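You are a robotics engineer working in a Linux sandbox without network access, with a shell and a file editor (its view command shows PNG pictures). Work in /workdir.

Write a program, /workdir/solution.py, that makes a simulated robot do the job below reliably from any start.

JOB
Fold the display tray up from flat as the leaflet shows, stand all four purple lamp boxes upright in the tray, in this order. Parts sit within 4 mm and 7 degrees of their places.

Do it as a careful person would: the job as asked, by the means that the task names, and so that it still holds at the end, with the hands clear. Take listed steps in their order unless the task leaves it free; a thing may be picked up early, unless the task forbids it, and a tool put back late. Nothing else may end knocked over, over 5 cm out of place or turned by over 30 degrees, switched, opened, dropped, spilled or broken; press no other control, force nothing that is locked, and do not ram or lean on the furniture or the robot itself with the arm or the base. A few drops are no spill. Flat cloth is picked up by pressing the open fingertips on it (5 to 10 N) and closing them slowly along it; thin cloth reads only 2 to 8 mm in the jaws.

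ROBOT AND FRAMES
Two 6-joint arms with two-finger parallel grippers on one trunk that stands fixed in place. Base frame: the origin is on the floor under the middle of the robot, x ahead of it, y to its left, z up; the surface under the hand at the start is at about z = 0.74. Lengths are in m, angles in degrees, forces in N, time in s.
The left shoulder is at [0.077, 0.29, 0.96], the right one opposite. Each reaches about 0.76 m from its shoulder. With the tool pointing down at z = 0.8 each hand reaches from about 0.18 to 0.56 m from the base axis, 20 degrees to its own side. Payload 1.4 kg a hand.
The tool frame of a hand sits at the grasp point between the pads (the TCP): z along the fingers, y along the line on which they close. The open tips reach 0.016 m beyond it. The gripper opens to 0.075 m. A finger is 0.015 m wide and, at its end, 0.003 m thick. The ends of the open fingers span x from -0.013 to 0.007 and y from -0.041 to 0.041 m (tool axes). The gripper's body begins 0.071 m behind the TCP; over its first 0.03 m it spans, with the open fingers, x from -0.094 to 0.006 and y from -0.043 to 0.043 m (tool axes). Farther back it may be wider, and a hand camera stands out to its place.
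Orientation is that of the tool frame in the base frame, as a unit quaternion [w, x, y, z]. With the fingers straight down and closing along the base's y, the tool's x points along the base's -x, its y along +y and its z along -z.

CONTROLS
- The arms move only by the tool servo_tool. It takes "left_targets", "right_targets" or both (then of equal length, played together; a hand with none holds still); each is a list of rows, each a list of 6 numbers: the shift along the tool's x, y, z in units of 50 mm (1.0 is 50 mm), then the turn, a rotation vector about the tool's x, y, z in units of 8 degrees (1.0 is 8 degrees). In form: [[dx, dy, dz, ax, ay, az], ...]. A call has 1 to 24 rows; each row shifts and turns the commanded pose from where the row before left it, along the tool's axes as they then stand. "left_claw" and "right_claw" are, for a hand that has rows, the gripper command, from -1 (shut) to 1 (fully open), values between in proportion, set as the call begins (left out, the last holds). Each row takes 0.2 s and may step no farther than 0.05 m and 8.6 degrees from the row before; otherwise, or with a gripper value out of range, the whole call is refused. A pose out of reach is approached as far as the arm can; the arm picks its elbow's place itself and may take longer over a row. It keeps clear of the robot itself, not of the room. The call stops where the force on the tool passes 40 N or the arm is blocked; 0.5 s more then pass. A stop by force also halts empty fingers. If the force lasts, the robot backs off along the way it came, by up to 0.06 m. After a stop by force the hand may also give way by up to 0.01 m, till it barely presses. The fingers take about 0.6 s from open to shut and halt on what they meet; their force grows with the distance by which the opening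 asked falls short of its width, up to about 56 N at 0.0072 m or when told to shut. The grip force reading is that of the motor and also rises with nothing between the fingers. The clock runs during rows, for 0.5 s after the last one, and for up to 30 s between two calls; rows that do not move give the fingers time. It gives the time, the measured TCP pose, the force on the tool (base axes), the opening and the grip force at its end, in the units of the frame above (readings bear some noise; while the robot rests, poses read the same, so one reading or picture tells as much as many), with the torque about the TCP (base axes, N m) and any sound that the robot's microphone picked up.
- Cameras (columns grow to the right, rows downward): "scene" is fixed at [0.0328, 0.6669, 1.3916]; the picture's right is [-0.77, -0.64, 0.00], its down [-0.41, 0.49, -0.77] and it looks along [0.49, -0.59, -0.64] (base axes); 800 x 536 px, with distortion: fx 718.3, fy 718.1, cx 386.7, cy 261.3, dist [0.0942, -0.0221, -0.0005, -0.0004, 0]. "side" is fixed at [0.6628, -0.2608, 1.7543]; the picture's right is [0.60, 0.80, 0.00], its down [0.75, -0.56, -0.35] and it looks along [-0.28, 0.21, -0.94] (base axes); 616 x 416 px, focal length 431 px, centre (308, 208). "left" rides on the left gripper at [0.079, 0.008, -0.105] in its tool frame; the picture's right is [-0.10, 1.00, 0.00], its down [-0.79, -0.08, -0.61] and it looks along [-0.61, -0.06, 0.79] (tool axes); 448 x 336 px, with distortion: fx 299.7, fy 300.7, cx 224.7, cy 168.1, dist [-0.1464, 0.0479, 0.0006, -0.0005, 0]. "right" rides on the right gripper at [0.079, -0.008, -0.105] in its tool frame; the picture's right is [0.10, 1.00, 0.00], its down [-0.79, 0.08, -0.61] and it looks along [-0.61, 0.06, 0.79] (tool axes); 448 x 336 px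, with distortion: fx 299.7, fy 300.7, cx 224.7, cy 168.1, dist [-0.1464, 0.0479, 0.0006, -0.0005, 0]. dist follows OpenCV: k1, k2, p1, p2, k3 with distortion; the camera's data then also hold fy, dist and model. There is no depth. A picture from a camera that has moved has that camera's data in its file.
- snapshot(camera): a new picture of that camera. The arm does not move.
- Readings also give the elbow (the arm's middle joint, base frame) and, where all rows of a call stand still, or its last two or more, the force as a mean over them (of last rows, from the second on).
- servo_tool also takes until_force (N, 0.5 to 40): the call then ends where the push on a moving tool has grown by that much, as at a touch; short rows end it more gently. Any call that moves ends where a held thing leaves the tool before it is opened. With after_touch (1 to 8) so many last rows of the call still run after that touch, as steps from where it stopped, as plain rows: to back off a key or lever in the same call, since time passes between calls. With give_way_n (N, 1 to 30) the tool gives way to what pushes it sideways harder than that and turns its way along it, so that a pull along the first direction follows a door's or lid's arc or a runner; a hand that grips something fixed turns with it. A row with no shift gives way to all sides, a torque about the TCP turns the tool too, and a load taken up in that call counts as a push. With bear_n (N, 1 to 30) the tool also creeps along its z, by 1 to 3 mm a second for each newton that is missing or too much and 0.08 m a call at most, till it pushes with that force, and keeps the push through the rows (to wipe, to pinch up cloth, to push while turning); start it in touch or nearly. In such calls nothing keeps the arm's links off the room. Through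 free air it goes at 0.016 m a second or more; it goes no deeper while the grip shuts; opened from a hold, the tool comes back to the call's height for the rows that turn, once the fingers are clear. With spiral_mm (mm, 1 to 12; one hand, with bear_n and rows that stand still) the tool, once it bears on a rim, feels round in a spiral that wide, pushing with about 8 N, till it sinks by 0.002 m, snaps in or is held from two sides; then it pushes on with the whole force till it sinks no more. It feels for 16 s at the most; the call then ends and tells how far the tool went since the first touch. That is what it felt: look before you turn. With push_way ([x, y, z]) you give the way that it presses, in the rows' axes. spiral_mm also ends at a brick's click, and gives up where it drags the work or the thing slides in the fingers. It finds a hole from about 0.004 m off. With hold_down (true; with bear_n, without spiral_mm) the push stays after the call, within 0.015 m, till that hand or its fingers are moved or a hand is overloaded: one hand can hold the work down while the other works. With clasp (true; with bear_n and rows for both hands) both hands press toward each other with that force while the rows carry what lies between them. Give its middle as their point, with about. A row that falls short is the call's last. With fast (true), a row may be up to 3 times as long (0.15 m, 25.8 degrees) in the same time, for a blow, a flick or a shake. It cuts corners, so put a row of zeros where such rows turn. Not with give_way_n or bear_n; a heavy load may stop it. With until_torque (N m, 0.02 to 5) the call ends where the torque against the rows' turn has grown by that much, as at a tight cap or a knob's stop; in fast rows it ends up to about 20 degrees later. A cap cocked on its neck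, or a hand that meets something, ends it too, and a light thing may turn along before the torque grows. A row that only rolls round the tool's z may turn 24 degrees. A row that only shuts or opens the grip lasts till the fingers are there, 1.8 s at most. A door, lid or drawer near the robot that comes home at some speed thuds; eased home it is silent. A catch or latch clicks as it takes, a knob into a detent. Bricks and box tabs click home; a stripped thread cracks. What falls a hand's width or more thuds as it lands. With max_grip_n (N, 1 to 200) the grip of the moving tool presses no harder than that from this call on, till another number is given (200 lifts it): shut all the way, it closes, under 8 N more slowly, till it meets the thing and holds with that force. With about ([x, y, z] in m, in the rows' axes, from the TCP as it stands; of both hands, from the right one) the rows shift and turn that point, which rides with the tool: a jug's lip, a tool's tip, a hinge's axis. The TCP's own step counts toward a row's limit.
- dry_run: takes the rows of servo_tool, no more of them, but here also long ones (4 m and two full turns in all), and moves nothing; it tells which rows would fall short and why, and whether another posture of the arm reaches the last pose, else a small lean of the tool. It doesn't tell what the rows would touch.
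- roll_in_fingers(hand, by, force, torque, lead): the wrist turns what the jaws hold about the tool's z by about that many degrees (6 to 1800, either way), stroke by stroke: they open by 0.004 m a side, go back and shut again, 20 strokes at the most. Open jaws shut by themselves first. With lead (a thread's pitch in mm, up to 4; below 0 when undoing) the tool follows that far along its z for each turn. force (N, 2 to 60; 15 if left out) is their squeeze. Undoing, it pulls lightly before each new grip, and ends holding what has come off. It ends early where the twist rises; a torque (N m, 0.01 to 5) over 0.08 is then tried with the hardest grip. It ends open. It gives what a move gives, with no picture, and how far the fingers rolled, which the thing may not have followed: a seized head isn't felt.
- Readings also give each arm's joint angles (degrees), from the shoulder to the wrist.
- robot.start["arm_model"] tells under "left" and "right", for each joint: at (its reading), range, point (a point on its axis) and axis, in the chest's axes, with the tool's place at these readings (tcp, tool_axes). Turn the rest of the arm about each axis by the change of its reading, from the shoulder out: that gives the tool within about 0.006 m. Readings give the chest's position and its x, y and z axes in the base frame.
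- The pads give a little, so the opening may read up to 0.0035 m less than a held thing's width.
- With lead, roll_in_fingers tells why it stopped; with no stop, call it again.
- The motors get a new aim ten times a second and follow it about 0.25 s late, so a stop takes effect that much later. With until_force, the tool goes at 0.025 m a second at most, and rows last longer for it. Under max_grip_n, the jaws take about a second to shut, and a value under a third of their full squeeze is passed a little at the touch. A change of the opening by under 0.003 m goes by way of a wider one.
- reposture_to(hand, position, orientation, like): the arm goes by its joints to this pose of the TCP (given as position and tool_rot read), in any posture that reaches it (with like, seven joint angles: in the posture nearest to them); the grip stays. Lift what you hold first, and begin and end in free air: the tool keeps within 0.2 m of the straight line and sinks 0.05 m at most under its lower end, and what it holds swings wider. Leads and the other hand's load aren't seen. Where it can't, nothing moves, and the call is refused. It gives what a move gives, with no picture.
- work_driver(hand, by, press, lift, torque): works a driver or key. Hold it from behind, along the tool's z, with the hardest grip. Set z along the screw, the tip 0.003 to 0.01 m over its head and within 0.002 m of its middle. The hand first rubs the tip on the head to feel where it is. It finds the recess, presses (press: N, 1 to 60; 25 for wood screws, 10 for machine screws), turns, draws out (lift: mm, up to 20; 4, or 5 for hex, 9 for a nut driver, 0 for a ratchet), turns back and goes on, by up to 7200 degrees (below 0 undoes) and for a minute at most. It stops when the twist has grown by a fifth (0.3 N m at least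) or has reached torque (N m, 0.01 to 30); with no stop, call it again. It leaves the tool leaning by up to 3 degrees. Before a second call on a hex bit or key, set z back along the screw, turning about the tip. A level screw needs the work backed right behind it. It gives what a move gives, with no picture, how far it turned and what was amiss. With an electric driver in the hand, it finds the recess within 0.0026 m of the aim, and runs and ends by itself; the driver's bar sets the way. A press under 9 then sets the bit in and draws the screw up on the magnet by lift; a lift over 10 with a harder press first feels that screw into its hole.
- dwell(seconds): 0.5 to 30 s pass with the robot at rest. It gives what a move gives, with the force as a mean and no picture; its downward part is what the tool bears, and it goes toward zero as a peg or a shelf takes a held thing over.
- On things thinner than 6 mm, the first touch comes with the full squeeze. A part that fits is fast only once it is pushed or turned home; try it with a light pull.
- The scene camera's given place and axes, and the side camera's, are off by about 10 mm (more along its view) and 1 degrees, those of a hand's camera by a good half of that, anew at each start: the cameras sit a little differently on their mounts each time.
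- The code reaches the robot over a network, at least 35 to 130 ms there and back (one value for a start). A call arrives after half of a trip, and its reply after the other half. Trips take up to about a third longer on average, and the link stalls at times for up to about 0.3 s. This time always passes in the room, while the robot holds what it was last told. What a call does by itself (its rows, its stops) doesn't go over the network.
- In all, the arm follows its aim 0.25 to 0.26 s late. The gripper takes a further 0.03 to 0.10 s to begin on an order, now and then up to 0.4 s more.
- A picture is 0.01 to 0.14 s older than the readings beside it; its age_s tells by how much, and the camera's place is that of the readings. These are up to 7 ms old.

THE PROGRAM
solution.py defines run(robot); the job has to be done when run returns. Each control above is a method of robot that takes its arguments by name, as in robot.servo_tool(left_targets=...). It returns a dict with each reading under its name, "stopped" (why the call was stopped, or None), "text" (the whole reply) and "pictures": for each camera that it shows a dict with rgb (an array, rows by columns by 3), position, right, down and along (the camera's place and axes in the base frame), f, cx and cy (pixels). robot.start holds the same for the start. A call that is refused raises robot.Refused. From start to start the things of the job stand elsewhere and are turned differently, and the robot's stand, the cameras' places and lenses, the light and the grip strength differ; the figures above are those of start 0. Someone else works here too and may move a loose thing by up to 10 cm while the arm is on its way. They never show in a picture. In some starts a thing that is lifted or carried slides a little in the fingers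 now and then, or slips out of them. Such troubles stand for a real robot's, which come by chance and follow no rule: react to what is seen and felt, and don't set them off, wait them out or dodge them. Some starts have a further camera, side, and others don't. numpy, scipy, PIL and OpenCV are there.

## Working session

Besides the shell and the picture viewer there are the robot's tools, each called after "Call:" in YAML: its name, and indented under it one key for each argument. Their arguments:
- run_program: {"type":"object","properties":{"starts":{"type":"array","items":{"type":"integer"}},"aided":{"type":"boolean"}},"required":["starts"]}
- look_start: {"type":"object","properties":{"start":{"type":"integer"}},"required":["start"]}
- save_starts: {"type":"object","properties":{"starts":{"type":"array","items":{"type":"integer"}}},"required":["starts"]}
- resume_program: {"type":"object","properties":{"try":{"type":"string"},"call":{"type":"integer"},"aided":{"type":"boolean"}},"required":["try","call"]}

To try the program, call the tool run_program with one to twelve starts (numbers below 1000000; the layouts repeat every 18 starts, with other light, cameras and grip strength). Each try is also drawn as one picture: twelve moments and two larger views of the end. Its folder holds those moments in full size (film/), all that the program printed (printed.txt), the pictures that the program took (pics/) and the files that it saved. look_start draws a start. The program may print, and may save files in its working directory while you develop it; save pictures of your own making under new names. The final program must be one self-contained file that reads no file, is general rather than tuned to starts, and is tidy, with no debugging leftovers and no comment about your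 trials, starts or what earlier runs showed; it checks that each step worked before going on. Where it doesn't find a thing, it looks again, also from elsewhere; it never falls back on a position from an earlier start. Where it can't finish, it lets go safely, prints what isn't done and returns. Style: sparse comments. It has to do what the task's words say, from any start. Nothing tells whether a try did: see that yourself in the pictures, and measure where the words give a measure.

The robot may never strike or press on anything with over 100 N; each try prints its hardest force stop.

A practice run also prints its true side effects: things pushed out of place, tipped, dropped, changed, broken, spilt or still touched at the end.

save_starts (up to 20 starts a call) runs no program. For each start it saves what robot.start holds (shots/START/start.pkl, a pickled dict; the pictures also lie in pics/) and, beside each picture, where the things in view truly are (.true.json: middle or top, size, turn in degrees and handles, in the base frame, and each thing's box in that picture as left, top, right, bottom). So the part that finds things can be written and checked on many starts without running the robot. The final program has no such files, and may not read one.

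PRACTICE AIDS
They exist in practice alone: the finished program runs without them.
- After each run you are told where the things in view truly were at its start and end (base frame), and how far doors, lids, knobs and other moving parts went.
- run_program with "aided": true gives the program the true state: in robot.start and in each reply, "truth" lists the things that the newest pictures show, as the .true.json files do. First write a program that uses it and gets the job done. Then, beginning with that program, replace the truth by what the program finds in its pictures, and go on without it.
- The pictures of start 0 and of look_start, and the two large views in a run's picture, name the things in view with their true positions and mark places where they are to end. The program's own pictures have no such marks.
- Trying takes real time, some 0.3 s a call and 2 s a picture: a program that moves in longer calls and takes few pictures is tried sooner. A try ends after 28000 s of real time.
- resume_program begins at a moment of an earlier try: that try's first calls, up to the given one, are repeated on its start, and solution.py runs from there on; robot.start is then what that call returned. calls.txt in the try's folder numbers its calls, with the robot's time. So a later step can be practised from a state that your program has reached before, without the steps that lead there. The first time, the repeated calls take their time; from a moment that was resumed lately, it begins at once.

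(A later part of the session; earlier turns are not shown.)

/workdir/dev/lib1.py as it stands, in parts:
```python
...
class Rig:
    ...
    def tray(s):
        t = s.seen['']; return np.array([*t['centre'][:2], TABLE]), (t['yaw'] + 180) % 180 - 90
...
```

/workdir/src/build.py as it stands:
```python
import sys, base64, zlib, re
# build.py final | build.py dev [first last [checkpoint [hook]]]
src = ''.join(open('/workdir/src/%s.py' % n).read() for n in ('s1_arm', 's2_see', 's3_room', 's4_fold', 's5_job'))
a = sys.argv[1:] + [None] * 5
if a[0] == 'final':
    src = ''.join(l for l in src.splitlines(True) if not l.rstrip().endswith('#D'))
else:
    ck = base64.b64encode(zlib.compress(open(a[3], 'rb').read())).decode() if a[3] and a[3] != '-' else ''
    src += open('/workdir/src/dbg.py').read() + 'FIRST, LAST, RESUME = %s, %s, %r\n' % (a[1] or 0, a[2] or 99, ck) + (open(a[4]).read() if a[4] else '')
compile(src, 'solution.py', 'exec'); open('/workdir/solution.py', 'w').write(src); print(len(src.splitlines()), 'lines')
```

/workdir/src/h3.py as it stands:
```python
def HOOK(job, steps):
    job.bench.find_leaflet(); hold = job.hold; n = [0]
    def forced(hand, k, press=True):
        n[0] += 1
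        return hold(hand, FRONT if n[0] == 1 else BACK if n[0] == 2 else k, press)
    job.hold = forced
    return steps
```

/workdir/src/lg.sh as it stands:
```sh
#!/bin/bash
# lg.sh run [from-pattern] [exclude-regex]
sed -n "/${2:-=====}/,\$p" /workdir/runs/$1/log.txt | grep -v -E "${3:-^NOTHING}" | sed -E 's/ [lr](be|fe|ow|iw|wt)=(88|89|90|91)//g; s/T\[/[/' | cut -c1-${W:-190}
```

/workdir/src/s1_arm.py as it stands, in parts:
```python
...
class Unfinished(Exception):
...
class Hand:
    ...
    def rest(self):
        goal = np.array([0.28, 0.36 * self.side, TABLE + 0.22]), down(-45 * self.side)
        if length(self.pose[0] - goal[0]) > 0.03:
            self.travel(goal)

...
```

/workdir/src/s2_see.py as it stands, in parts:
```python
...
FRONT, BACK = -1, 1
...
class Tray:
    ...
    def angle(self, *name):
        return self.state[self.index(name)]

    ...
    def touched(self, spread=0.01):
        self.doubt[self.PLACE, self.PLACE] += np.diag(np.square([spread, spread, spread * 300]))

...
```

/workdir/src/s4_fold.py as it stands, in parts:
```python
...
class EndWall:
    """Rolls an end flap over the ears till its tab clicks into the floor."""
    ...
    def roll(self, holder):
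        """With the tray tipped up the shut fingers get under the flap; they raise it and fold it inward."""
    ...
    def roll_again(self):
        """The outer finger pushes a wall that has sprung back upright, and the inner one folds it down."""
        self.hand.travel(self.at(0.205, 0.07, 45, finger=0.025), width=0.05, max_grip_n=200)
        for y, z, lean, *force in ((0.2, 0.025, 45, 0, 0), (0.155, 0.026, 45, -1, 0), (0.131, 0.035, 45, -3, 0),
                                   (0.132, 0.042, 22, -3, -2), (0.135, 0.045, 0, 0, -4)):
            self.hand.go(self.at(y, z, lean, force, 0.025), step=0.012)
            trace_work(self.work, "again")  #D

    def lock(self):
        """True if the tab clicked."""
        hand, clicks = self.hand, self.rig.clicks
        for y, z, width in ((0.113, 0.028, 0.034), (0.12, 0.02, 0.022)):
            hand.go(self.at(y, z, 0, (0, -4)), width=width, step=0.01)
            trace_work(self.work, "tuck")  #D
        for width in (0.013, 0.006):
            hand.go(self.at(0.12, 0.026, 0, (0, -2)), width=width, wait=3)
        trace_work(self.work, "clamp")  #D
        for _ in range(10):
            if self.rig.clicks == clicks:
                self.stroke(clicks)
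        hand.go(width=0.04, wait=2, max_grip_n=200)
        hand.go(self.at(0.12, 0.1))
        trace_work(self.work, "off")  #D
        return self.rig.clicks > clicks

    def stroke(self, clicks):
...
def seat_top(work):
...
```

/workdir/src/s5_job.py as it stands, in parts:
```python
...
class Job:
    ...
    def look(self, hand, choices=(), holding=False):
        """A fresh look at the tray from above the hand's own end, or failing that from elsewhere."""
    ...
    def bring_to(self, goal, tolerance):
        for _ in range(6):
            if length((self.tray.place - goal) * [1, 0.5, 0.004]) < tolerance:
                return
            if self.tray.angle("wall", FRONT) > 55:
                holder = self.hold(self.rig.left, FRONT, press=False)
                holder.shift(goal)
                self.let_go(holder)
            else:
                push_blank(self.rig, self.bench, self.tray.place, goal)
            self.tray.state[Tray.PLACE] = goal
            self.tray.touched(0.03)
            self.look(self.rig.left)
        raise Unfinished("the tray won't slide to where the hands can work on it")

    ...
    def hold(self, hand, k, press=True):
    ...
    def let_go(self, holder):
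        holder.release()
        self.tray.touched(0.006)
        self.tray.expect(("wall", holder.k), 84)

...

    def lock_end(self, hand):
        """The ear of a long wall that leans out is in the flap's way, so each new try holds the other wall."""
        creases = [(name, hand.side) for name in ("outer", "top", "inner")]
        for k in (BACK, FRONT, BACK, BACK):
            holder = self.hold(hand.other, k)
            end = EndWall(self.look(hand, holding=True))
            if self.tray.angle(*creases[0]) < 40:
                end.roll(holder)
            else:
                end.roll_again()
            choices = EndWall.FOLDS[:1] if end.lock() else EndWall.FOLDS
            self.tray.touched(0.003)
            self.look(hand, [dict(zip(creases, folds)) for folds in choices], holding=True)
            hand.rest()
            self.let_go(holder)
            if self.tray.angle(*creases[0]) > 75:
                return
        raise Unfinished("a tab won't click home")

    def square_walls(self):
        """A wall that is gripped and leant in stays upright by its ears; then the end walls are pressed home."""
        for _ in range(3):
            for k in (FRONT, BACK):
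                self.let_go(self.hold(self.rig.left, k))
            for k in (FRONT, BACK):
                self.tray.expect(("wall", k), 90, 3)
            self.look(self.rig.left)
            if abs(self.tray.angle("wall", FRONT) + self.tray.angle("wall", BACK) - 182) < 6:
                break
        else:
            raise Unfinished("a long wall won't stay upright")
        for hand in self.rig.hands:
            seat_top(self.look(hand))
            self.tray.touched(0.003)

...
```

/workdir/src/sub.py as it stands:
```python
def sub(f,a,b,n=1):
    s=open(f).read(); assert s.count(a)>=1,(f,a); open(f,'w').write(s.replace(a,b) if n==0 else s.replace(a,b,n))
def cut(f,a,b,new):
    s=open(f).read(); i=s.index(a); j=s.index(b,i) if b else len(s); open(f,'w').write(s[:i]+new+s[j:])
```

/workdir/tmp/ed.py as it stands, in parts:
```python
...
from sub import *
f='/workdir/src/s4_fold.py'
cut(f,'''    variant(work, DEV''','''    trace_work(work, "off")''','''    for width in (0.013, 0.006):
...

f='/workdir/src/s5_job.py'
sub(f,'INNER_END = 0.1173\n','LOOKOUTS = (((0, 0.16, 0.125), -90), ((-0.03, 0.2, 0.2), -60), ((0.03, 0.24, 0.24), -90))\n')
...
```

```bash
cd /workdir/src; W=200 ./lg.sh 054_start8 2>/dev/null | head -120 || ls /workdir/runs | tail; ls /workdir/runs | tail -5
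```

```text
336/0 ===== locking the end walls | bw=80 fw=83 lbe=80 lfe=83 rbe=79 rfe=86 [0.365, 0.008, 5, 0] [-2.3 -0.1 -0.8 -4.4 -2.4  1.6 -0.   0.1 -0.1] [-3.   0.2 -0.2  2.8 -0.7 -0.1 -0.1 -0.2  0.1]
339/655 fit l sur 0 hits 125 sh 0.73 fw=83 lfe=85 rfe=87 bw=80 lbe=86 rbe=82 [0.372 -0.008 1.8] | bw=80 fw=83 lbe=80 lfe=83 rbe=79 rfe=86 [0.365, 0.008, 5, 0]
342/660 hold l [-48.4  38.6  16.8] F [  2  -1 -20] w 2.0 | bw=80 fw=90 lbe=80 lfe=83 rbe=79 rfe=86 [0.363, 0.007, 5, 0]
345/663 fit r sur 0 hits 114 sh 0.83 fw=91 lfe=85 rfe=86 bw=80 lbe=86 rbe=82 [0.370 -0.009 1.6] | bw=80 fw=90 lbe=80 lfe=83 rbe=79 rfe=86 [0.363, 0.007, 5, 0]
348/671 tilt l [-44.8  38.   32.2] F [-1  1  1] w 2.0 | bw=80 fw=89 lbe=80 lfe=83 low=5 rbe=79 rfe=86 [0.367, 0.01, 6, 8]
350/674 lift r [ -6.8 206.1  42.3] F [-2 -1  1] w 0.0 | bw=80 fw=90 lbe=80 lfe=83 rbe=79 rfe=86 riw=8 row=24 rwt=9 [0.368, 0.012, 6, 0]
351/676 raise r [ -6.  162.3  80.7] F [ 3 -2  1] w 0.0 | bw=79 fw=90 lbe=80 lfe=83 rbe=80 rfe=86 riw=8 row=60 rwt=9 [0.368, 0.012, 6, 0]
353/678 roll r [ -6.4 134.5  88.2] F [ 3 -4 -1] w 49.8 | bw=78 fw=90 lbe=80 lfe=83 riw=10 rwt=14 [0.368, 0.012, 6, 0]
354/679 roll r [ -6.7 119.4  78.1] F [ 2 -5 -1] w 49.8 | bw=78 fw=90 lbe=80 lfe=83 riw=13 rwt=42 [0.368, 0.012, 6, 0]
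355/680 roll r [ -6.9 111.7  63.3] F [ 4 -4 -3] w 49.8 | bw=78 fw=90 lbe=80 lfe=83 riw=13 rwt=68 [0.368, 0.012, 6, 0]
356/681 roll r [ -6.5 114.   46.6] F [ 1 -1 -4] w 50.0 | bw=78 fw=90 lbe=80 lfe=83 riw=46 rwt=70 [0.368, 0.012, 6, 0]
357/682 tuck r [ -3.6 108.3  27.7] F [-1  3 -3] w 34.0 | bw=78 fw=90 lbe=80 lfe=83 riw=74 rwt=68 [0.368, 0.012, 6, 0]
358/683 tuck r [ -3.5 114.2  19.8] F [ 0  1 -3] w 22.0 | bw=78 fw=90 lbe=80 lfe=83 riw=96 rwt=67 [0.368, 0.012, 6, 0]
360/686 clamp r [ -4.7 119.   19.9] F [-1  1  0] w 8.5 | bw=78 fw=90 lbe=80 lfe=83 riw=113 rwt=67 [0.368, 0.012, 6, 0]
362/688 light r [ -6.  118.9  26.3] F [-2  1  0] w 9.0 6.4 | bw=78 fw=90 lbe=80 lfe=83 riw=116 rwt=63 [0.368, 0.012, 6, 1]
363/690 drag r [ -4.3 119.2  13.3] F [  0   2 -10] w 9.2 20 6.0 | bw=78 fw=90 lbe=80 lfe=83 riw=114 rwt=65 [0.368, 0.012, 6, 0]
366/694 light r [ -7.  119.2  26.5] F [2 0 0] w 9.0 7.8 | bw=78 fw=91 lbe=80 lfe=83 riw=119 rwt=61 [0.368, 0.012, 6, 2]
367/695 drag r [ -4.9 119.6  19.6] F [  0   0 -14] w 9.0 20 8.3 | bw=78 fw=90 lbe=80 lfe=83 riw=117 rwt=63 [0.368, 0.012, 6, 0]
368/696 drag r [ -4.9 119.6   7.3] F [  1   2 -15] w 9.2 27 9.7 | bw=78 fw=90 lbe=80 lfe=83 riw=113 rwt=66 [0.368, 0.012, 6, 0]
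371/700 light r [ -6.6 119.1  26.7] F [-2  2  3] w 8.5 33.1 | bw=78 fw=91 lbe=80 lfe=83 riw=120 rwt=59 [0.368, 0.012, 6, 2]
373/703 light r [ -6.9 119.2  28.4] F [1 0 0] w 8.8 10.0 | bw=78 fw=91 lbe=80 lfe=83 riw=120 rwt=60 [0.368, 0.011, 6, 1]
374/704 drag r [ -5.4 119.6  19.2] F [ -1   0 -14] w 9.2 20 8.9 | bw=78 fw=90 lbe=80 lfe=83 riw=116 rwt=64 [0.368, 0.011, 6, 0]
375/705 drag r [ -5.  119.9   4.9] F [  0   2 -14] w 9.0 27 7.4 | bw=78 fw=90 lbe=80 lfe=83 riw=113 rwt=67 [0.368, 0.011, 6, 0]
378/709 light r [ -6.9 119.4  26.6] F [1 0 3] w 8.5 34.1 | bw=78 fw=92 lbe=80 lfe=83 riw=121 rwt=59 [0.368, 0.011, 6, 2]
380/712 light r [ -5.8 119.1  29.9] F [-1  1  0] w 9.0 7.0 | bw=78 fw=91 lbe=80 lfe=83 riw=120 rwt=59 [0.368, 0.011, 6, 1]
381/714 drag r [ -3.9 119.7  13.9] F [  0   0 -12] w 9.2 20 6.5 | bw=78 fw=90 lbe=80 lfe=83 riw=115 rwt=65 [0.368, 0.011, 6, 0]
384/717 light r [ -6.4 119.4  25.8] F [-1  1  3] w 8.5 34.7 | bw=78 fw=92 lbe=80 lfe=83 riw=120 rwt=60 [0.368, 0.011, 6, 2]
386/720 light r [ -6.2 119.2  28.7] F [1 0 0] w 9.0 6.2 | bw=78 fw=91 lbe=80 lfe=83 riw=120 rwt=60 [0.368, 0.011, 6, 1]
387/721 drag r [ -4.  119.5  16.2] F [  0   2 -13] w 9.2 20 6.6 | bw=78 fw=90 lbe=80 lfe=83 riw=115 rwt=64 [0.368, 0.011, 6, 0]
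388/722 drag r [ -4.4 119.8   1.9] F [  4  -1 -14] w 9.2 27 7.1 | bw=78 fw=90 lbe=80 lfe=83 riw=112 rwt=67 [0.368, 0.011, 6, 0]
391/726 light r [ -6.1 119.2  26.6] F [-1  1  3] w 8.8 17.3 | bw=78 fw=92 lbe=80 lfe=83 riw=120 rwt=59 [0.368, 0.011, 6, 2]
392/727 drag r [ -5.4 119.4  22.8] F [ -2   2 -17] w 8.8 20 17.6 | bw=78 fw=91 lbe=80 lfe=83 riw=120 rwt=60 [0.368, 0.011, 6, 1]
393/728 drag r [ -4.8 119.6  20.3] F [  2  -1 -22] w 8.8 27 18.2 | bw=78 fw=90 lbe=80 lfe=83 riw=118 rwt=62 [0.368, 0.011, 6, 0]
394/729 drag r [ -5.4 119.   18.8] F [  2  -1 -28] w 9.0 33 19.3 | bw=78 fw=90 lbe=80 lfe=83 riw=114 rwt=66 [0.368, 0.011, 6, 0]
397/733 light r [ -5.5 119.4  26.8] F [-1  0  0] w 8.5 34.5 | bw=78 fw=90 lbe=80 lfe=83 riw=118 rwt=61 [0.368, 0.011, 6, 1]
399/735 off r [ -7.5 119.3  96.6] F [-4  2  1] w 40.5 | bw=78 fw=90 lbe=80 lfe=83 rbe=79 rfe=86 riw=72 row=52 rwt=37 [0.368, 0.011, 6, 0]
401/739 choices [(151, 90, 85, 95), (192, 51, 40, 70), (148, 30, 25, 10), (150, 10, 5, 5)]
401/739 fit r sur 6 hits 105 sh 0.88 fw=91 lfe=85 rfe=86 bw=80 lbe=87 rbe=81 row=52 rwt=40 riw=70 [0.376 -0.009 2.1] | bw=78 fw=90 lbe=80 lfe=83 rbe=79 rfe=86 riw=71 row=52 rwt=37 [0.368, 0.011, 6, 0]
405/746 released l [-47.6  66.5 114.3] F [-2  3  0] w 45.2 | bw=78 fw=83 lbe=80 lfe=83 rbe=79 rfe=86 riw=71 row=52 rwt=37 [0.368, 0.011, 6, 0]
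407/748 fit l sur 2 hits 149 sh 0.79 fw=82 lfe=85 rfe=86 bw=79 lbe=87 rbe=81 row=52 rwt=39 riw=68 [0.376 -0.006 2.7] | bw=78 fw=83 lbe=80 lfe=83 rbe=79 rfe=86 riw=71 row=52 rwt=37 [0.368, 0.011, 6, 0]
410/752 hold l [45.7 40.3 14.8] F [  2  -3 -20] w 2.0 | bw=90 fw=82 lbe=80 lfe=83 rbe=85 rfe=86 riw=71 row=50 rwt=37 [0.37, 0.011, 6, 0]
412/756 fit r sur 2 hits 82 sh 0.55 fw=82 lfe=85 rfe=86 bw=91 lbe=87 rbe=80 row=51 rwt=40 riw=68 [0.378 -0.010 2.5] | bw=90 fw=82 lbe=80 lfe=83 rbe=85 rfe=86 riw=71 row=50 rwt=37 [0.37, 0.01, 6, 0]
414/758 fit r sur 2 hits 106 sh 1.00 fw=82 lfe=85 rfe=86 bw=90 lbe=87 rbe=81 row=51 rwt=40 riw=68 [0.377 -0.012 3.0] | bw=90 fw=82 lbe=80 lfe=83 rbe=85 rfe=86 riw=71 row=50 rwt=37 [0.37, 0.01, 6, 0]
416/762 again r [ -3.3 183.4  45.1] F [ 1 -1 -1] w 50.0 | bw=90 fw=82 lbe=80 lfe=83 rbe=85 rfe=86 riw=71 row=50 rwt=37 [0.37, 0.01, 6, 0]
417/764 again r [ -5.6 135.3  44.3] F [-2  0  1] w 50.0 | bw=90 fw=82 lbe=80 lfe=83 rbe=86 rfe=86 riw=72 row=53 rwt=37 [0.37, 0.01, 6, 0]
418/765 again r [ -6.5 108.1  54.7] F [ 3 -1 -1] w 50.0 | bw=90 fw=82 lbe=80 lfe=83 riw=72 row=82 rwt=37 [0.37, 0.01, 6, 0]
419/766 again r [ -6.4 102.5  48.6] F [-3 -1  2] w 50.0 | bw=90 fw=82 lbe=80 lfe=83 riw=71 row=82 rwt=37 [0.37, 0.01, 6, 0]
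420/768 again r [ -6.5 108.   44.5] F [ 3 -2 -3] w 50.0 | bw=90 fw=82 lbe=80 lfe=83 riw=85 row=77 rwt=38 [0.37, 0.01, 6, 0]
421/769 tuck r [ -5.1 111.1  26.9] F [-1  0 -2] w 34.0 | bw=90 fw=83 lbe=80 lfe=83 riw=99 row=87 rwt=49 [0.37, 0.01, 6, 0]
422/770 tuck r [ -4.7 115.2  18.2] F [ 0  1 -2] w 22.2 | bw=90 fw=83 lbe=80 lfe=83 riw=109 rwt=56 [0.37, 0.01, 6, 0]
424/772 clamp r [ -5.6 118.2  19.4] F [0 1 0] w 8.5 | bw=90 fw=83 lbe=80 lfe=83 riw=120 rwt=59 [0.37, 0.01, 6, 0]
426/776 light r [ -5.6 118.   27.4] F [-1  1  0] w 9.0 9.7 | bw=90 fw=83 lbe=80 lfe=83 riw=120 rwt=59 [0.37, 0.01, 6, 1]
427/777 drag r [ -5.4 118.4  22.7] F [  0   0 -16] w 9.0 20 10.5 | bw=90 fw=83 lbe=80 lfe=83 riw=118 rwt=62 [0.37, 0.01, 6, 0]
428/778 drag r [ -5.4 118.4  17.2] F [  1   1 -21] w 8.5 27 30.6 | bw=90 fw=83 lbe=80 lfe=83 riw=113 rwt=67 [0.37, 0.01, 6, 0]
429/779 drag r [ -5.7 118.6  16.1] F [  0   0 -27] w 8.5 33 30.2 | bw=90 fw=83 lbe=80 lfe=83 riw=113 rwt=67 [0.37, 0.01, 6, 0]
432/783 light r [ -6.  118.   26.2] F [-2  2  1] w 9.0 5.7 | bw=90 fw=83 lbe=80 lfe=83 riw=119 rwt=60 [0.37, 0.01, 6, 0]
433/784 drag r [ -5.8 118.4  15. ] F [  3   0 -15] w 9.2 20 6.4 | bw=90 fw=83 lbe=80 lfe=83 riw=116 rwt=64 [0.37, 0.01, 6, 0]
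434/785 drag r [ -5.8 118.5   2.6] F [ -1   1 -14] w 9.2 27 6.8 | bw=90 fw=82 lbe=80 lfe=83 riw=114 rwt=66 [0.37, 0.01, 6, 0]
437/788 light r [ -5.  118.2  27.1] F [-1  1  2] w 9.0 9.4 | bw=91 fw=82 lbe=80 lfe=83 riw=120 rwt=59 [0.37, 0.01, 6, 2]
438/790 drag r [ -5.6 118.6  20.6] F [  2   1 -14] w 9.0 20 9.3 | bw=90 fw=82 lbe=80 lfe=83 riw=116 rwt=63 [0.37, 0.01, 6, 0]
439/791 drag r [ -5.2 118.7   6.2] F [  0   2 -14] w 9.5 27 8.7 | bw=90 fw=82 lbe=80 lfe=83 riw=111 rwt=69 [0.37, 0.01, 6, 0]
442/794 light r [ -5.7 118.4  26.9] F [0 1 3] w 9.5 4.2 | bw=91 fw=82 lbe=80 lfe=83 riw=120 rwt=58 [0.37, 0.01, 6, 1]
443/796 drag r [ -5.1 118.7   8.6] F [ 0  1 -9] w 9.0 20 6.2 | bw=90 fw=82 lbe=80 lfe=83 riw=114 rwt=66 [0.37, 0.01, 6, 0]
446/800 light r [ -5.7 118.7  28.4] F [-1  1  2] w 8.5 24.4 | bw=91 fw=82 lbe=80 lfe=83 riw=121 rwt=58 [0.37, 0.01, 6, 1]
448/803 light r [ -5.2 118.   29.4] F [-1  1  0] w 9.0 7.0 | bw=90 fw=82 lbe=80 lfe=83 riw=120 rwt=59 [0.37, 0.01, 6, 1]
449/804 drag r [ -4.9 118.7  15.9] F [  3   0 -13] w 9.2 20 8.8 | bw=90 fw=82 lbe=80 lfe=83 riw=113 rwt=67 [0.37, 0.01, 6, 0]
450/805 drag r [ -4.9 119.2   4. ] F [  0   2 -14] w 9.2 27 7.9 | bw=90 fw=82 lbe=80 lfe=83 riw=110 rwt=70 [0.37, 0.01, 6, 0]
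453/808 light r [ -4.6 118.7  27.1] F [0 1 0] w 8.5 28.4 | bw=91 fw=82 lbe=80 lfe=83 riw=121 rwt=59 [0.37, 0.01, 6, 1]
455/812 light r [ -4.4 118.6  29.9] F [1 0 0] w 8.5 36.1 | bw=90 fw=82 lbe=80 lfe=83 riw=119 rwt=60 [0.37, 0.01, 6, 0]
457/815 light r [ -4.3 118.4  30.2] F [-1  1  0] w 9.0 8.1 | bw=90 fw=82 lbe=80 lfe=83 riw=119 rwt=61 [0.37, 0.01, 6, 0]
458/816 drag r [ -3.6 119.   20.8] F [  1   0 -15] w 9.2 20 9.3 | bw=90 fw=82 lbe=80 lfe=83 riw=113 rwt=67 [0.37, 0.01, 6, 0]
459/817 drag r [ -4.  119.1   6. ] F [  2   0 -15] w 9.2 27 10.1 | bw=90 fw=82 lbe=80 lfe=83 riw=107 rwt=73 [0.37, 0.01, 6, 0]
462/821 light r [ -4.4 118.4  27. ] F [-1  1  0] w 8.8 19.0 | bw=92 fw=82 lbe=80 lfe=83 riw=119 rwt=61 [0.37, 0.01, 6, 2]
463/822 drag r [ -4.7 118.9  21.8] F [  0   0 -18] w 8.8 20 18.8 | bw=90 fw=82 lbe=80 lfe=83 riw=118 rwt=62 [0.37, 0.01, 6, 0]
464/823 drag r [ -4.9 119.   20.9] F [  0   0 -22] w 8.8 27 18.4 | bw=90 fw=82 lbe=80 lfe=83 riw=118 rwt=62 [0.37, 0.01, 6, 0]
465/824 drag r [ -5.2 119.1  18.8] F [  2   0 -27] w 9.0 33 20.3 | bw=90 fw=82 lbe=80 lfe=83 riw=108 rwt=72 [0.37, 0.01, 6, 0]
468/827 off r [ -7.  120.4  98. ] F [1 0 2] w 40.0 | bw=90 fw=82 lbe=80 lfe=83 riw=109 rwt=70 [0.37, 0.01, 6, 0]
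470/831 choices [(147, 90, 85, 95), (111, 51, 40, 70), (118, 30, 25, 10), (118, 10, 5, 5)]
470/831 fit r sur 1 hits 82 sh 0.58 fw=83 lfe=85 rfe=85 bw=90 lbe=87 rbe=81 rwt=85 riw=95 [0.378 -0.010 2.7] | bw=90 fw=82 lbe=80 lfe=83 riw=109 rwt=69 [0.37, 0.01, 6, 0]
474/838 released l [ 45.7  64.7 111.7] F [1 0 3] w 44.5 | bw=80 fw=82 lbe=80 lfe=83 rbe=79 rfe=86 riw=72 row=51 rwt=69 [0.368, 0.009, 7, 0]
477/844 fit r sur 8 hits 67 sh 0.40 fw=82 lfe=85 rfe=86 bw=81 lbe=87 rbe=81 rwt=85 riw=95 [0.378 -0.026 3.4] | bw=80 fw=82 lbe=80 lfe=83 rbe=79 rfe=86 riw=72 row=51 rwt=40 [0.368, 0.009, 7, 0]
479/846 fit r sur 10 hits 89 sh 0.74 fw=82 lfe=85 rfe=86 bw=81 lbe=87 rbe=81 rwt=85 riw=95 [0.376 -0.028 3.3] | bw=80 fw=82 lbe=80 lfe=83 rbe=79 rfe=86 riw=72 row=51 rwt=40 [0.368, 0.009, 7, 0]
482/851 hold r [42.  38.1 12.6] F [ -3   2 -16] w 2.0 | bw=89 fw=82 lbe=80 lfe=83 rbe=85 rfe=86 riw=72 row=49 rwt=40 [0.364, 0.008, 7, 0]
484/854 fit l sur 1 hits 65 sh 0.45 fw=82 lfe=85 rfe=86 bw=89 lbe=87 rbe=81 rwt=85 riw=95 [0.372 -0.030 3.3] | bw=90 fw=82 lbe=80 lfe=83 rbe=85 rfe=86 riw=72 row=49 rwt=40 [0.364, 0.008, 7, 0]
486/856 fit l sur 8 hits 76 sh 0.99 fw=82 lfe=85 rfe=86 bw=89 lbe=86 rbe=81 rwt=85 riw=95 [0.372 -0.012 3.3] | bw=90 fw=82 lbe=80 lfe=83 rbe=85 rfe=86 riw=72 row=49 rwt=40 [0.364, 0.008, 7, 0]
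489/864 tilt r [48.1 39.5 33.4] F [-6  3  1] w 2.0 | bw=85 fw=82 lbe=80 lfe=83 rbe=81 rfe=86 riw=72 row=49 rwt=40 [0.37, 0.008, 6, 9]
491/867 lift l [ -5.5 207.6  42.9] F [-1 -1  1] w 0.0 | bw=90 fw=82 lbe=80 lfe=83 liw=8 low=25 lwt=9 rbe=85 rfe=86 riw=72 row=49 rwt=40 [0.368, 0.006, 6, 0]
492/869 raise l [ -5.6 161.6  82.4] F [-2  0  2] w 0.0 | bw=90 fw=82 lbe=87 lfe=83 liw=8 low=62 lwt=9 rbe=85 rfe=86 riw=72 row=49 rwt=40 [0.368, 0.006, 6, 0]
494/871 roll l [ -6.1 136.3  88.5] F [ 5 -5  0] w 50.3 | bw=90 fw=82 liw=11 lwt=14 rbe=85 rfe=86 riw=72 row=49 rwt=40 [0.368, 0.006, 6, 0]
495/872 roll l [ -6.6 120.6  78. ] F [ 0 -4 -2] w 50.3 | bw=90 fw=82 liw=12 lwt=42 rbe=85 rfe=86 riw=72 row=49 rwt=40 [0.368, 0.006, 6, 0]
496/873 roll l [ -6.6 111.6  61.6] F [ 2 -1 -4] w 50.5 | bw=90 fw=82 liw=11 lwt=73 rbe=85 rfe=86 riw=72 row=49 rwt=40 [0.368, 0.006, 6, 0]
497/874 roll l [ -6.  113.3  45.9] F [-2  2 -4] w 50.5 | bw=90 fw=82 liw=24 rbe=85 rfe=86 riw=72 row=49 rwt=40 [0.368, 0.006, 6, 0]
498/875 tuck l [ -2.6 108.4  28.8] F [ 0  1 -2] w 34.5 | bw=90 fw=82 liw=49 rbe=85 rfe=86 riw=72 row=49 rwt=40 [0.368, 0.006, 6, 0]
499/876 tuck l [ -2.5 114.4  20.5] F [ 0  2 -3] w 21.5 | bw=90 fw=82 liw=73 rbe=85 rfe=86 riw=72 row=49 rwt=40 [0.368, 0.006, 6, 0]
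500/877   STOP stopped in row 4 (left hand): the held thing left the tool; the commanded pose is now the measured one
501/879 clamp l [ -4.4 120.   21.8] F [-1  0  0] w 8.8 | bw=90 fw=82 liw=111 lwt=69 rbe=85 rfe=86 riw=72 row=49 rwt=40 [0.368, 0.006, 6, 0]
503/882 light l [ -5.1 120.1  26.9] F [-1  0  0] w 8.5 34.0 | bw=90 fw=82 liw=111 lwt=69 rbe=85 rfe=86 riw=72 row=49 rwt=40 [0.368, 0.006, 6, 0]
505/884 light l [ -5.8 120.1  27.6] F [-2  1  0] w 9.0 8.4 | bw=90 fw=82 liw=112 lwt=68 rbe=85 rfe=86 riw=72 row=49 rwt=40 [0.367, 0.007, 6, 0]
506/886   EXTRA heard click
506/886 drag l [ -3.2 121.6  16.3] F [  0   2 -13] w 9.5 20 8.1 | bw=90 fw=82 liw=97 lwt=84 rbe=85 rfe=86 riw=72 row=49 rwt=40 [0.368, 0.006, 6, 0]
509/889 off l [ -7.2 120.8  97.7] F [0 0 2] w 40.3 | bw=90 fw=82 liw=97 lwt=82 rbe=85 rfe=86 riw=72 row=49 rwt=40 [0.368, 0.006, 6, 0]
512/894 choices [(58, 90, 85, 95)]
512/894 fit l sur 2 hits 83 sh 0.64 fw=82 lfe=85 rfe=86 bw=89 lbe=86 rbe=81 lwt=85 liw=95 rwt=85 riw=95 [0.374 -0.013 2.7] | bw=90 fw=82 liw=97 lwt=82 rbe=85 rfe=86 riw=72 row=49 rwt=40 [0.368, 0.006,
516/901 released r [ 42.3  66.4 108.8] F [-1  2  1] w 44.5 | bw=91 fw=82 liw=97 lwt=82 rbe=87 rfe=86 riw=72 row=49 rwt=40 [0.367, 0.007, 6, 0]
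516/901 ===== squaring the walls | bw=91 fw=82 liw=97 lwt=82 rbe=87 rfe=86 riw=72 row=49 rwt=40 [0.367, 0.007, 6, 0] [-2.4  0.  -0.9 -4.5 -2.5  1.4 -0.   0.1 -0.1] [-2.9  0.2 -0.3  2.9 -0.6 -0.2 -0.2 
520/907 fit l sur 12 hits 86 sh 0.54 fw=82 lfe=85 rfe=86 bw=92 lbe=86 rbe=81 lwt=85 liw=95 rwt=85 riw=95 [0.373 -0.027 2.3] | bw=91 fw=82 liw=97 lwt=82 rbe=87 rfe=86 riw=72 row=49 rwt=40 [0.367, 0.007
522/909 fit l sur 2 hits 89 sh 0.85 fw=82 lfe=85 rfe=86 bw=91 lbe=86 rbe=81 lwt=85 liw=95 rwt=85 riw=95 [0.374 -0.012 2.8] | bw=91 fw=82 liw=97 lwt=82 rbe=87 rfe=86 riw=72 row=49 rwt=40 [0.367, 0.007,
525/915 hold l [-48.4  38.8  17.7] F [  0  -2 -20] w 2.0 | bw=91 fw=90 liw=97 lwt=82 rbe=87 rfe=86 riw=72 row=49 rwt=40 [0.366, 0.007, 6, 0]
528/919 released l [-47.1  66.2 116.5] F [1 0 1] w 45.0 | bw=91 fw=91 liw=97 lwt=82 rbe=87 rfe=87 riw=72 row=49 rwt=40 [0.366, 0.008, 6, 0]
530/921 fit l sur 3 hits 105 sh 0.70 fw=92 lfe=85 rfe=86 bw=91 lbe=86 rbe=81 lwt=85 liw=95 rwt=85 riw=95 [0.373 -0.011 3.2] | bw=91 fw=91 liw=97 lwt=82 rbe=87 rfe=87 riw=72 row=49 rwt=40 [0.366, 0.008
533/926 hold l [44.7 40.2 14.4] F [ -1  -1 -20] w 2.0 | bw=91 fw=91 liw=97 lwt=82 rbe=86 rfe=87 riw=72 row=49 rwt=40 [0.366, 0.007, 7, 1]
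536/930 released l [ 44.   65.5 109.9] F [ 3 -2  2] w 44.7 | bw=91 fw=91 liw=97 lwt=82 rbe=87 rfe=87 riw=72 row=49 rwt=40 [0.365, 0.007, 7, 0]
538/932 fit l sur 7 hits 99 sh 0.65 fw=92 lfe=85 rfe=86 bw=92 lbe=86 rbe=81 lwt=85 liw=95 rwt=85 riw=95 [0.372 -0.027 3.7] | bw=91 fw=91 liw=97 lwt=82 rbe=87 rfe=87 riw=72 row=49 rwt=40 [0.365, 0.007,
540/933 fit l sur 1 hits 98 sh 0.64 fw=91 lfe=85 rfe=86 bw=92 lbe=86 rbe=81 lwt=85 liw=95 rwt=85 riw=95 [0.372 -0.028 3.6] | bw=91 fw=91 liw=97 lwt=82 rbe=87 rfe=87 riw=72 row=49 rwt=40 [0.365, 0.007,
542/938 seat l [-28.1 132.6   4.5] F [ 0 -1 -1] w 0.0 | bw=91 fw=91 liw=98 lwt=81 rbe=87 rfe=87 riw=72 row=49 rwt=40 [0.363, 0.014, 7, 0]
546/946 fit r sur 4 hits 65 sh 0.48 fw=93 lfe=85 rfe=86 bw=91 lbe=86 rbe=81 lwt=85 liw=95 rwt=85 riw=95 [0.369 -0.018 4.0] | bw=91 fw=91 liw=98 lwt=81 rbe=87 rfe=87 riw=72 row=49 rwt=40 [0.363, 0.015,
548/948 fit r sur 7 hits 94 sh 0.67 fw=92 lfe=85 rfe=86 bw=91 lbe=86 rbe=81 lwt=85 liw=95 rwt=85 riw=95 [0.368 -0.025 3.7] | bw=91 fw=91 liw=98 lwt=81 rbe=87 rfe=87 riw=72 row=49 rwt=40 [0.363, 0.015,
550/954 seat r [-34.6 129.5   9.5] F [-1 -1 -1] w 0.0 | bw=91 fw=91 liw=98 lwt=81 rbe=79 rfe=86 riw=81 row=8 rwt=45 [0.373, 0.051, -5, 0]
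551/955 ===== end | bw=90 fw=91 liw=98 lwt=81 rbe=80 rfe=86 riw=72 row=21 rwt=41 [0.373, 0.051, -5, 0] [-2.4  0.  -0.9 -4.  -2.1  1.4 -0.   0.1 -0.1] [-2.9  0.4 -0.1  3.  -1.2  0.1 -0.2 -0.1  0. ]
052_start15
052_start16
052_start8
053_start8
054_start8
```

```bash
cd /workdir/src; cat sub.py; python3 - <<'E'
from sub import *
cut('s5_job.py','    def lock_end(self, hand):','    def square_walls','''    def lock_end(self, hand):
        """The back wall is held, as it leans out the most and its ear would be in the flap's way."""
        creases = [(name, hand.side) for name in ("outer", "top", "inner")]
        choices = [dict(zip(creases, folds)) for folds in EndWall.FOLDS]
        for _ in range(4):
            holder, clicks = self.hold(hand.other, BACK), self.rig.clicks
            end = EndWall(self.look(hand, holding=True))
            if self.tray.angle(*creases[0]) < 40:
                end.roll(holder)
            else:
                end.roll_again()
            end.lock()
            self.tray.touched(0.003)
            if self.rig.clicks == clicks:
                work = self.look(hand, choices, holding=True)
                if self.tray.angle(*creases[0]) > 75:
                    seat_top(work)
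            hand.rest()
            self.let_go(holder)
            self.look(hand, choices if self.rig.clicks == clicks else choices[:1])
            if self.tray.angle(*creases[0]) > 75:
                return
        raise Unfinished("a tab won't click home")

''')
sub('s4_fold.py','''        """True if the tab clicked."""
''','')
sub('s4_fold.py','''        return self.rig.clicks > clicks
''','')
sub('s4_fold.py','for _ in range(10):\n            if self.rig.clicks','for _ in range(6):\n            if self.rig.clicks')
E
grep -n "def square_walls" -B4 -A3 s5_job.py; python3 build.py dev 5 7 ../runs/051_start8/ck_locking_the_end.pkl h3.py
```

```text
def sub(f,a,b,n=1):
    s=open(f).read(); assert s.count(a)>=1,(f,a); open(f,'w').write(s.replace(a,b) if n==0 else s.replace(a,b,n))
def cut(f,a,b,new):
    s=open(f).read(); i=s.index(a); j=s.index(b,i) if b else len(s); open(f,'w').write(s[:i]+new+s[j:])
312-            if self.tray.angle(*creases[0]) > 75:
313-                return
314-        raise Unfinished("a tab won't click home")
315-
316:    def square_walls(self):
317-        """A wall that is gripped and leant in stays upright by its ears; then the end walls are pressed home."""
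318-        for _ in range(3):
319-            for k in (FRONT, BACK):
1567 lines
```

Call:
resume_program:
  try: "051_start8"
  call: 336
  aided: true

```text
start 8: the program ran to its end; ended at 988 s after 223 calls; force stops 0; side effects: none; picture: runs/055_start8/film.png
truly, at the start (base frame, m): display tray middle [0.517, 0.008, 0.741], turned -126.0 degrees; purple lamp box middle [0.613, 0.399, 0.788], turned 17.0 degrees; purple lamp box middle [0.413, 0.233, 0.788], turned 7.0 degrees; purple lamp box middle [0.453, -0.329, 0.788], turned 126.0 degrees; purple lamp box middle [0.577, -0.255, 0.788], turned -71.0 degrees; display tray right inner wall middle [0.393, -0.163, 0.741], turned to -0.0 degrees (shut 90.0, open 0.0); display tray right wall top middle [0.41, -0.14, 0.741], turned to -0.0 degrees (shut 90.0, open 0.0); display tray right back ear middle [0.492, -0.149, 0.741], turned to 0.0 degrees (shut 90.0, open 0.0)
truly, at the end (base frame, m): display tray middle [0.366, 0.007, 0.741], turned -82.0 degrees; purple lamp box middle [0.613, 0.399, 0.788], turned 17.0 degrees; purple lamp box middle [0.385, 0.512, 0.788], turned 32.0 degrees; purple lamp box middle [0.493, -0.487, 0.788], turned 155.0 degrees; purple lamp box middle [0.586, -0.315, 0.788], turned -92.0 degrees; display tray right wall top middle [0.382, -0.115, 0.795], turned to 87.3 degrees (shut 90.0, open 0.0); display tray right front ear middle [0.357, -0.118, 0.766], turned to 89.4 degrees (shut 90.0, open 0.0); display tray left wall top middle [0.35, 0.129, 0.794], turned to 90.6 degrees (shut 90.0, open 0.0); display tray right outer wall middle [0.383, -0.118, 0.768], turned to 89.5 degrees (shut 90.0, open 0.0); display tray right inner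 wall middle [0.382, -0.111, 0.769], turned to 91.9 degrees (shut 90.0, open 0.0); display tray left outer wall middle [0.35, 0.132, 0.768], turned to 89.5 degrees (shut 90.0, open 0.0); display tray right back ear middle [0.408, -0.111, 0.766], turned to 89.4 degrees (shut 90.0, open 0.0); display tray left inner wall middle [0.351, 0.125, 0.769], turned to 88.6 degrees (shut 90.0, open 0.0); display tray front wall middle [0.321, 0.001, 0.768], turned to 91.4 degrees (shut 90.0, open 0.0); display tray back wall middle [0.412, 0.013, 0.768], turned to 91.4 degrees (shut 90.0, open 0.0)
truly, parts that move: display tray right inner wall turns from 90 (shut) to 0 (open) degrees: -0 at the start, -0 to 120.1 on the way, 91.9 at the end; display tray right wall top turns from 90 (shut) to 0 (open) degrees: -0 at the start, -0 to 88.4 on the way, 87.3 at the end; display tray right back ear turns from 90 (shut) to 0 (open) degrees: 0 at the start, 0 to 90.3 on the way, 89.4 at the end; display tray left front ear turns from 90 (shut) to 0 (open) degrees: 83 at the start, 82.8 to 90.2 on the way, 89.4 at the end; display tray front wall turns from 90 (shut) to 0 (open) degrees: 82.7 at the start, 82 to 91.7 on the way, 91.4 at the end; display tray left back ear turns from 90 (shut) to 0 (open) degrees: 80.4 at the start, 80.1 to 90.1 on the way, 89.4 at the end; display tray left outer wall turns from 90 (shut) to 0 (open) degrees: 0.2 at the start, 0.2 to 90.5 on the way, 89.5 at the end; display tray back wall turns from 90 (shut) to 0 (open) degrees: 79.7 at the start, 77.6 to 91.7 on the way, 91.4 at the end
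```

```bash
cd /workdir/src; W=170 ./lg.sh 055_start8 ===== "light|drag " | cut -c1-170 | sed -n 14,75p
```

```text
360/686 clamp r [ -4.9 119.8  19.1] F [-2  1  0] w 8.5 | bw=78 fw=90 lbe=80 lfe=83 riw=110 rwt=70 [0.367, 0.011, 6, 0]
379/713 off r [ -7.9 119.9  96.2] F [0 0 1] w 40.5 | bw=78 fw=90 lbe=80 lfe=83 rbe=79 rfe=86 riw=70 row=52 rwt=39 [0.367, 0.011, 6, 0]
381/718 choices [(149, 90, 85, 95), (192, 51, 40, 70), (144, 30, 25, 10), (147, 10, 5, 5)]
381/718 fit r sur 4 hits 103 sh 0.81 fw=91 lfe=85 rfe=86 bw=80 lbe=87 rbe=82 row=52 rwt=40 riw=70 [0.374 -0.009 1.8] | bw=78 fw=90 lbe=80 lfe=83 rbe=79 rfe=86 riw=70 row=
385/724 released l [-47.9  65.1 115. ] F [1 0 2] w 45.2 | bw=78 fw=83 lbe=80 lfe=83 rbe=79 rfe=86 riw=70 row=52 rwt=39 [0.367, 0.01, 6, 0]
388/729 choices [(122, 90, 85, 95), (164, 51, 40, 70), (119, 30, 25, 10), (123, 10, 5, 5)]
388/729 fit r sur 0 hits 87 sh 0.57 fw=84 lfe=85 rfe=85 bw=80 lbe=87 rbe=82 row=52 rwt=40 riw=70 [0.374 -0.009 2.1] | bw=78 fw=83 lbe=80 lfe=83 rbe=79 rfe=86 riw=70 row=5
391/734 fit l sur 3 hits 144 sh 0.77 fw=83 lfe=85 rfe=85 bw=79 lbe=87 rbe=81 row=52 rwt=40 riw=68 [0.373 -0.008 2.2] | bw=78 fw=83 lbe=80 lfe=83 rbe=79 rfe=86 riw=70 row=
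394/739 hold l [46.9 39.3 15.3] F [ -2   1 -20] w 2.0 | bw=90 fw=82 lbe=80 lfe=83 rbe=85 rfe=86 riw=70 row=50 rwt=39 [0.368, 0.01, 6, 0]
396/742 fit r sur 1 hits 77 sh 0.56 fw=83 lfe=85 rfe=85 bw=91 lbe=87 rbe=81 row=51 rwt=40 riw=69 [0.375 -0.010 2.4] | bw=90 fw=82 lbe=80 lfe=83 rbe=85 rfe=86 riw=70 row=5
398/747 again r [ -4.4 183.8  44.8] F [ 0  0 -1] w 50.0 | bw=90 fw=82 lbe=80 lfe=83 rbe=85 rfe=86 riw=70 row=50 rwt=39 [0.368, 0.01, 6, 0]
399/749 again r [ -6.  135.8  44.2] F [-2 -1  0] w 50.0 | bw=90 fw=82 lbe=80 lfe=83 rbe=86 rfe=86 riw=71 row=53 rwt=39 [0.368, 0.01, 6, 0]
400/750 again r [ -8.4 108.7  54. ] F [-2 -2  3] w 50.0 | bw=90 fw=82 lbe=80 lfe=83 riw=70 row=85 rwt=39 [0.368, 0.01, 6, 0]
401/751 again r [ -8.2 103.3  46.7] F [ 5 -2  1] w 50.0 | bw=90 fw=82 lbe=80 lfe=83 riw=70 row=85 rwt=39 [0.368, 0.01, 6, 0]
402/752 again r [ -7.4 109.3  42.3] F [ 2 -1 -1] w 50.0 | bw=90 fw=82 lbe=80 lfe=83 riw=84 row=79 rwt=40 [0.368, 0.01, 6, 0]
403/753 tuck r [ -5.1 110.5  24.8] F [-1  1 -2] w 34.0 | bw=90 fw=82 lbe=80 lfe=83 riw=97 row=87 rwt=49 [0.368, 0.01, 6, 0]
404/754 tuck r [ -4.5 116.5  18.3] F [-1  1 -2] w 22.0 | bw=90 fw=82 lbe=80 lfe=83 riw=107 rwt=57 [0.368, 0.01, 6, 0]
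406/757 clamp r [ -5.  120.6  19.1] F [-2  1  0] w 8.5 | bw=90 fw=82 lbe=80 lfe=83 riw=118 rwt=61 [0.368, 0.01, 6, 0]
425/783 off r [ -7.1 119.1  97.1] F [0 0 3] w 40.5 | bw=90 fw=82 lbe=80 lfe=83 rbe=86 rfe=86 riw=71 row=52 rwt=40 [0.368, 0.009, 6, 0]
427/787 choices [(97, 90, 85, 95), (141, 51, 40, 70), (96, 30, 25, 10), (95, 10, 5, 5)]
427/787 fit r sur 1 hits 81 sh 0.51 fw=83 lfe=85 rfe=85 bw=91 lbe=87 rbe=81 row=52 rwt=40 riw=70 [0.376 -0.011 2.3] | bw=90 fw=82 lbe=80 lfe=83 rbe=86 rfe=86 riw=71 row=5
429/789 choices [(156, 90, 85, 95), (200, 51, 40, 70), (164, 30, 25, 10), (153, 10, 5, 5)]
429/789 fit r sur 1 hits 104 sh 0.98 fw=83 lfe=85 rfe=86 bw=91 lbe=87 rbe=81 row=51 rwt=41 riw=70 [0.374 -0.011 2.6] | bw=90 fw=82 lbe=80 lfe=83 rbe=86 rfe=86 riw=71 row=
433/796 released l [ 45.6  65.2 112.3] F [2 1 1] w 44.5 | bw=80 fw=82 lbe=80 lfe=83 rbe=79 rfe=86 riw=71 row=51 rwt=40 [0.368, 0.009, 6, 0]
436/801 choices [(110, 90, 85, 95), (152, 51, 40, 70), (117, 30, 25, 10), (112, 10, 5, 5)]
436/801 fit r sur 1 hits 91 sh 0.59 fw=83 lfe=85 rfe=85 bw=81 lbe=87 rbe=81 row=51 rwt=40 riw=70 [0.374 -0.010 2.9] | bw=80 fw=82 lbe=80 lfe=83 rbe=79 rfe=86 riw=71 row=5
439/806 fit l sur 1 hits 141 sh 0.76 fw=83 lfe=85 rfe=85 bw=80 lbe=87 rbe=81 row=51 rwt=41 riw=69 [0.374 -0.010 2.8] | bw=80 fw=82 lbe=80 lfe=83 rbe=79 rfe=86 riw=71 row=
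442/811 hold l [48.  39.8 17.1] F [  2  -1 -20] w 2.0 | bw=90 fw=82 lbe=80 lfe=83 rbe=86 rfe=86 riw=71 row=49 rwt=40 [0.368, 0.008, 6, 0]
444/814 fit r sur 1 hits 74 sh 0.55 fw=83 lfe=85 rfe=85 bw=91 lbe=87 rbe=80 row=51 rwt=41 riw=69 [0.375 -0.012 2.8] | bw=90 fw=82 lbe=80 lfe=83 rbe=86 rfe=86 riw=71 row=4
446/816 fit r sur 1 hits 106 sh 0.99 fw=83 lfe=85 rfe=85 bw=90 lbe=87 rbe=80 row=51 rwt=41 riw=69 [0.374 -0.014 3.0] | bw=90 fw=82 lbe=80 lfe=83 rbe=86 rfe=86 riw=71 row=
448/821 again r [ -3.4 184.9  44.4] F [ 1  0 -2] w 50.0 | bw=90 fw=82 lbe=80 lfe=83 rbe=86 rfe=86 riw=71 row=49 rwt=40 [0.368, 0.008, 6, 0]
449/822 again r [ -5.8 135.4  44.2] F [-2  0  0] w 50.0 | bw=90 fw=82 lbe=80 lfe=83 rbe=86 rfe=86 riw=71 row=52 rwt=40 [0.368, 0.008, 6, 0]
450/823 again r [ -7.1 108.1  54.4] F [-5 -3  1] w 50.0 | bw=90 fw=82 lbe=80 lfe=83 rfe=87 riw=71 row=81 rwt=40 [0.368, 0.008, 6, 0]
451/824 again r [ -7. 102.  48.] F [-4  0  1] w 50.0 | bw=90 fw=82 lbe=80 lfe=83 rfe=87 riw=71 row=81 rwt=40 [0.368, 0.008, 6, 0]
452/826 again r [ -6.7 107.5  44.2] F [ 2 -1 -3] w 50.0 | bw=90 fw=82 lbe=80 lfe=83 riw=84 row=78 rwt=38 [0.368, 0.008, 6, 0]
453/827 tuck r [ -5.  110.8  25.2] F [-2  0 -2] w 34.0 | bw=90 fw=82 lbe=80 lfe=83 riw=98 row=87 rwt=52 [0.368, 0.008, 6, 0]
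454/828 tuck r [ -4.4 116.1  17.8] F [ 0  2 -2] w 22.2 | bw=90 fw=82 lbe=80 lfe=83 riw=109 rwt=58 [0.368, 0.008, 6, 0]
456/831 clamp r [ -5.2 117.9  17.8] F [0 1 0] w 8.5 | bw=90 fw=82 lbe=80 lfe=83 riw=118 rwt=62 [0.368, 0.008, 6, 0]
480/862 off r [ -6.1 119.4  96.6] F [1 0 2] w 40.3 | bw=90 fw=82 lbe=80 lfe=83 riw=106 rwt=73 [0.368, 0.008, 7, 0]
482/867 choices [(141, 90, 85, 95), (105, 51, 40, 70), (111, 30, 25, 10), (111, 10, 5, 5)]
482/867 fit r sur 1 hits 81 sh 0.56 fw=83 lfe=85 rfe=84 bw=90 lbe=87 rbe=81 rwt=85 riw=95 [0.375 -0.011 2.9] | bw=90 fw=82 lbe=80 lfe=83 riw=106 rwt=72 [0.368, 0.008, 7, 
484/872   EXTRA heard click
484/872 seat r [ -0.9 120.9  54.3] F [  1  -1 -25] w 0.0 | bw=90 fw=82 lbe=80 lfe=83 riw=94 rwt=87 [0.368, 0.008, 7, 0]
489/880 released l [ 45.8  64.  113.1] F [ 1 -1  2] w 44.5 | bw=91 fw=82 lbe=80 lfe=83 riw=94 rwt=86 [0.368, 0.008, 7, 0]
492/886 choices [(129, 90, 85, 95)]
492/886 fit r sur 3 hits 95 sh 0.63 fw=83 lfe=85 rfe=84 bw=91 lbe=87 rbe=81 rwt=85 riw=95 [0.374 -0.011 3.6] | bw=91 fw=82 lbe=80 lfe=83 riw=94 rwt=86 [0.368, 0.008, 7, 0
494/888 fit r sur 0 hits 95 sh 0.63 fw=83 lfe=85 rfe=84 bw=91 lbe=87 rbe=82 rwt=85 riw=95 [0.374 -0.011 3.5] | bw=91 fw=82 lbe=80 lfe=83 riw=94 rwt=86 [0.368, 0.008, 7, 0
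497/892 hold r [43.9 37.5  9.6] F [  1   0 -19] w 2.0 | bw=91 fw=82 lbe=80 lfe=83 riw=94 rwt=86 [0.366, 0.008, 7, 1]
499/895 fit l sur 0 hits 83 sh 0.56 fw=83 lfe=85 rfe=84 bw=90 lbe=87 rbe=82 rwt=85 riw=95 [0.373 -0.014 3.5] | bw=91 fw=82 lbe=80 lfe=83 riw=94 rwt=86 [0.366, 0.008, 7, 1
502/903 tilt r [50.6 39.2 28.8] F [-6  3  3] w 2.0 | bw=91 fw=82 lbe=80 lfe=83 riw=94 rwt=86 [0.369, 0.008, 7, 8]
504/906 lift l [ -5.  207.4  42.2] F [-1 -1  1] w 0.0 | bw=90 fw=82 lbe=81 lfe=83 liw=10 low=25 lwt=11 riw=94 rwt=85 [0.367, 0.007, 7, 0]
505/908 raise l [ -4.8 162.9  82.7] F [ 6 -4  1] w 0.0 | bw=90 fw=82 lbe=87 lfe=83 liw=8 low=64 lwt=9 riw=94 rwt=85 [0.367, 0.007, 7, 0]
507/910 roll l [ -5.1 136.1  88.7] F [ 3 -4  1] w 49.3 | bw=90 fw=82 liw=12 lwt=18 riw=94 rwt=85 [0.367, 0.006, 7, 0]
508/911 roll l [ -4.8 119.3  77.7] F [ 5 -5 -2] w 49.5 | bw=90 fw=82 liw=12 lwt=47 riw=94 rwt=85 [0.367, 0.006, 7, 0]
509/912 roll l [ -4.8 111.8  61.1] F [ 0 -1 -2] w 49.5 | bw=90 fw=82 liw=12 lwt=73 riw=94 rwt=85 [0.367, 0.006, 7, 0]
510/913 roll l [ -4.7 113.4  45.5] F [ 0 -1 -4] w 49.5 | bw=90 fw=82 liw=19 riw=94 rwt=85 [0.367, 0.006, 7, 0]
511/914 tuck l [ -3.8 111.8  29. ] F [-1  1 -4] w 33.8 | bw=90 fw=82 liw=47 riw=94 rwt=85 [0.367, 0.006, 7, 0]
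512/915 tuck l [ -3.8 118.2  21.6] F [-4  2 -4] w 21.3 | bw=90 fw=83 liw=70 riw=94 rwt=85 [0.367, 0.006, 7, 0]
514/918 clamp l [ -4.7 122.7  20.9] F [-1  0  1] w 8.8 | bw=90 fw=83 liw=112 lwt=68 riw=94 rwt=85 [0.367, 0.006, 7, 0]
517/923   EXTRA heard click
520/926 off l [ -4.4 122.8  97.2] F [0 0 2] w 40.3 | bw=90 fw=83 liw=94 lwt=86 riw=94 rwt=85 [0.367, 0.006, 7, 0]
524/933 released r [ 45.4  64.3 109.7] F [-4  2  0] w 45.2 | bw=91 fw=83 liw=94 lwt=86 riw=94 rwt=85 [0.367, 0.007, 7, 0]
```

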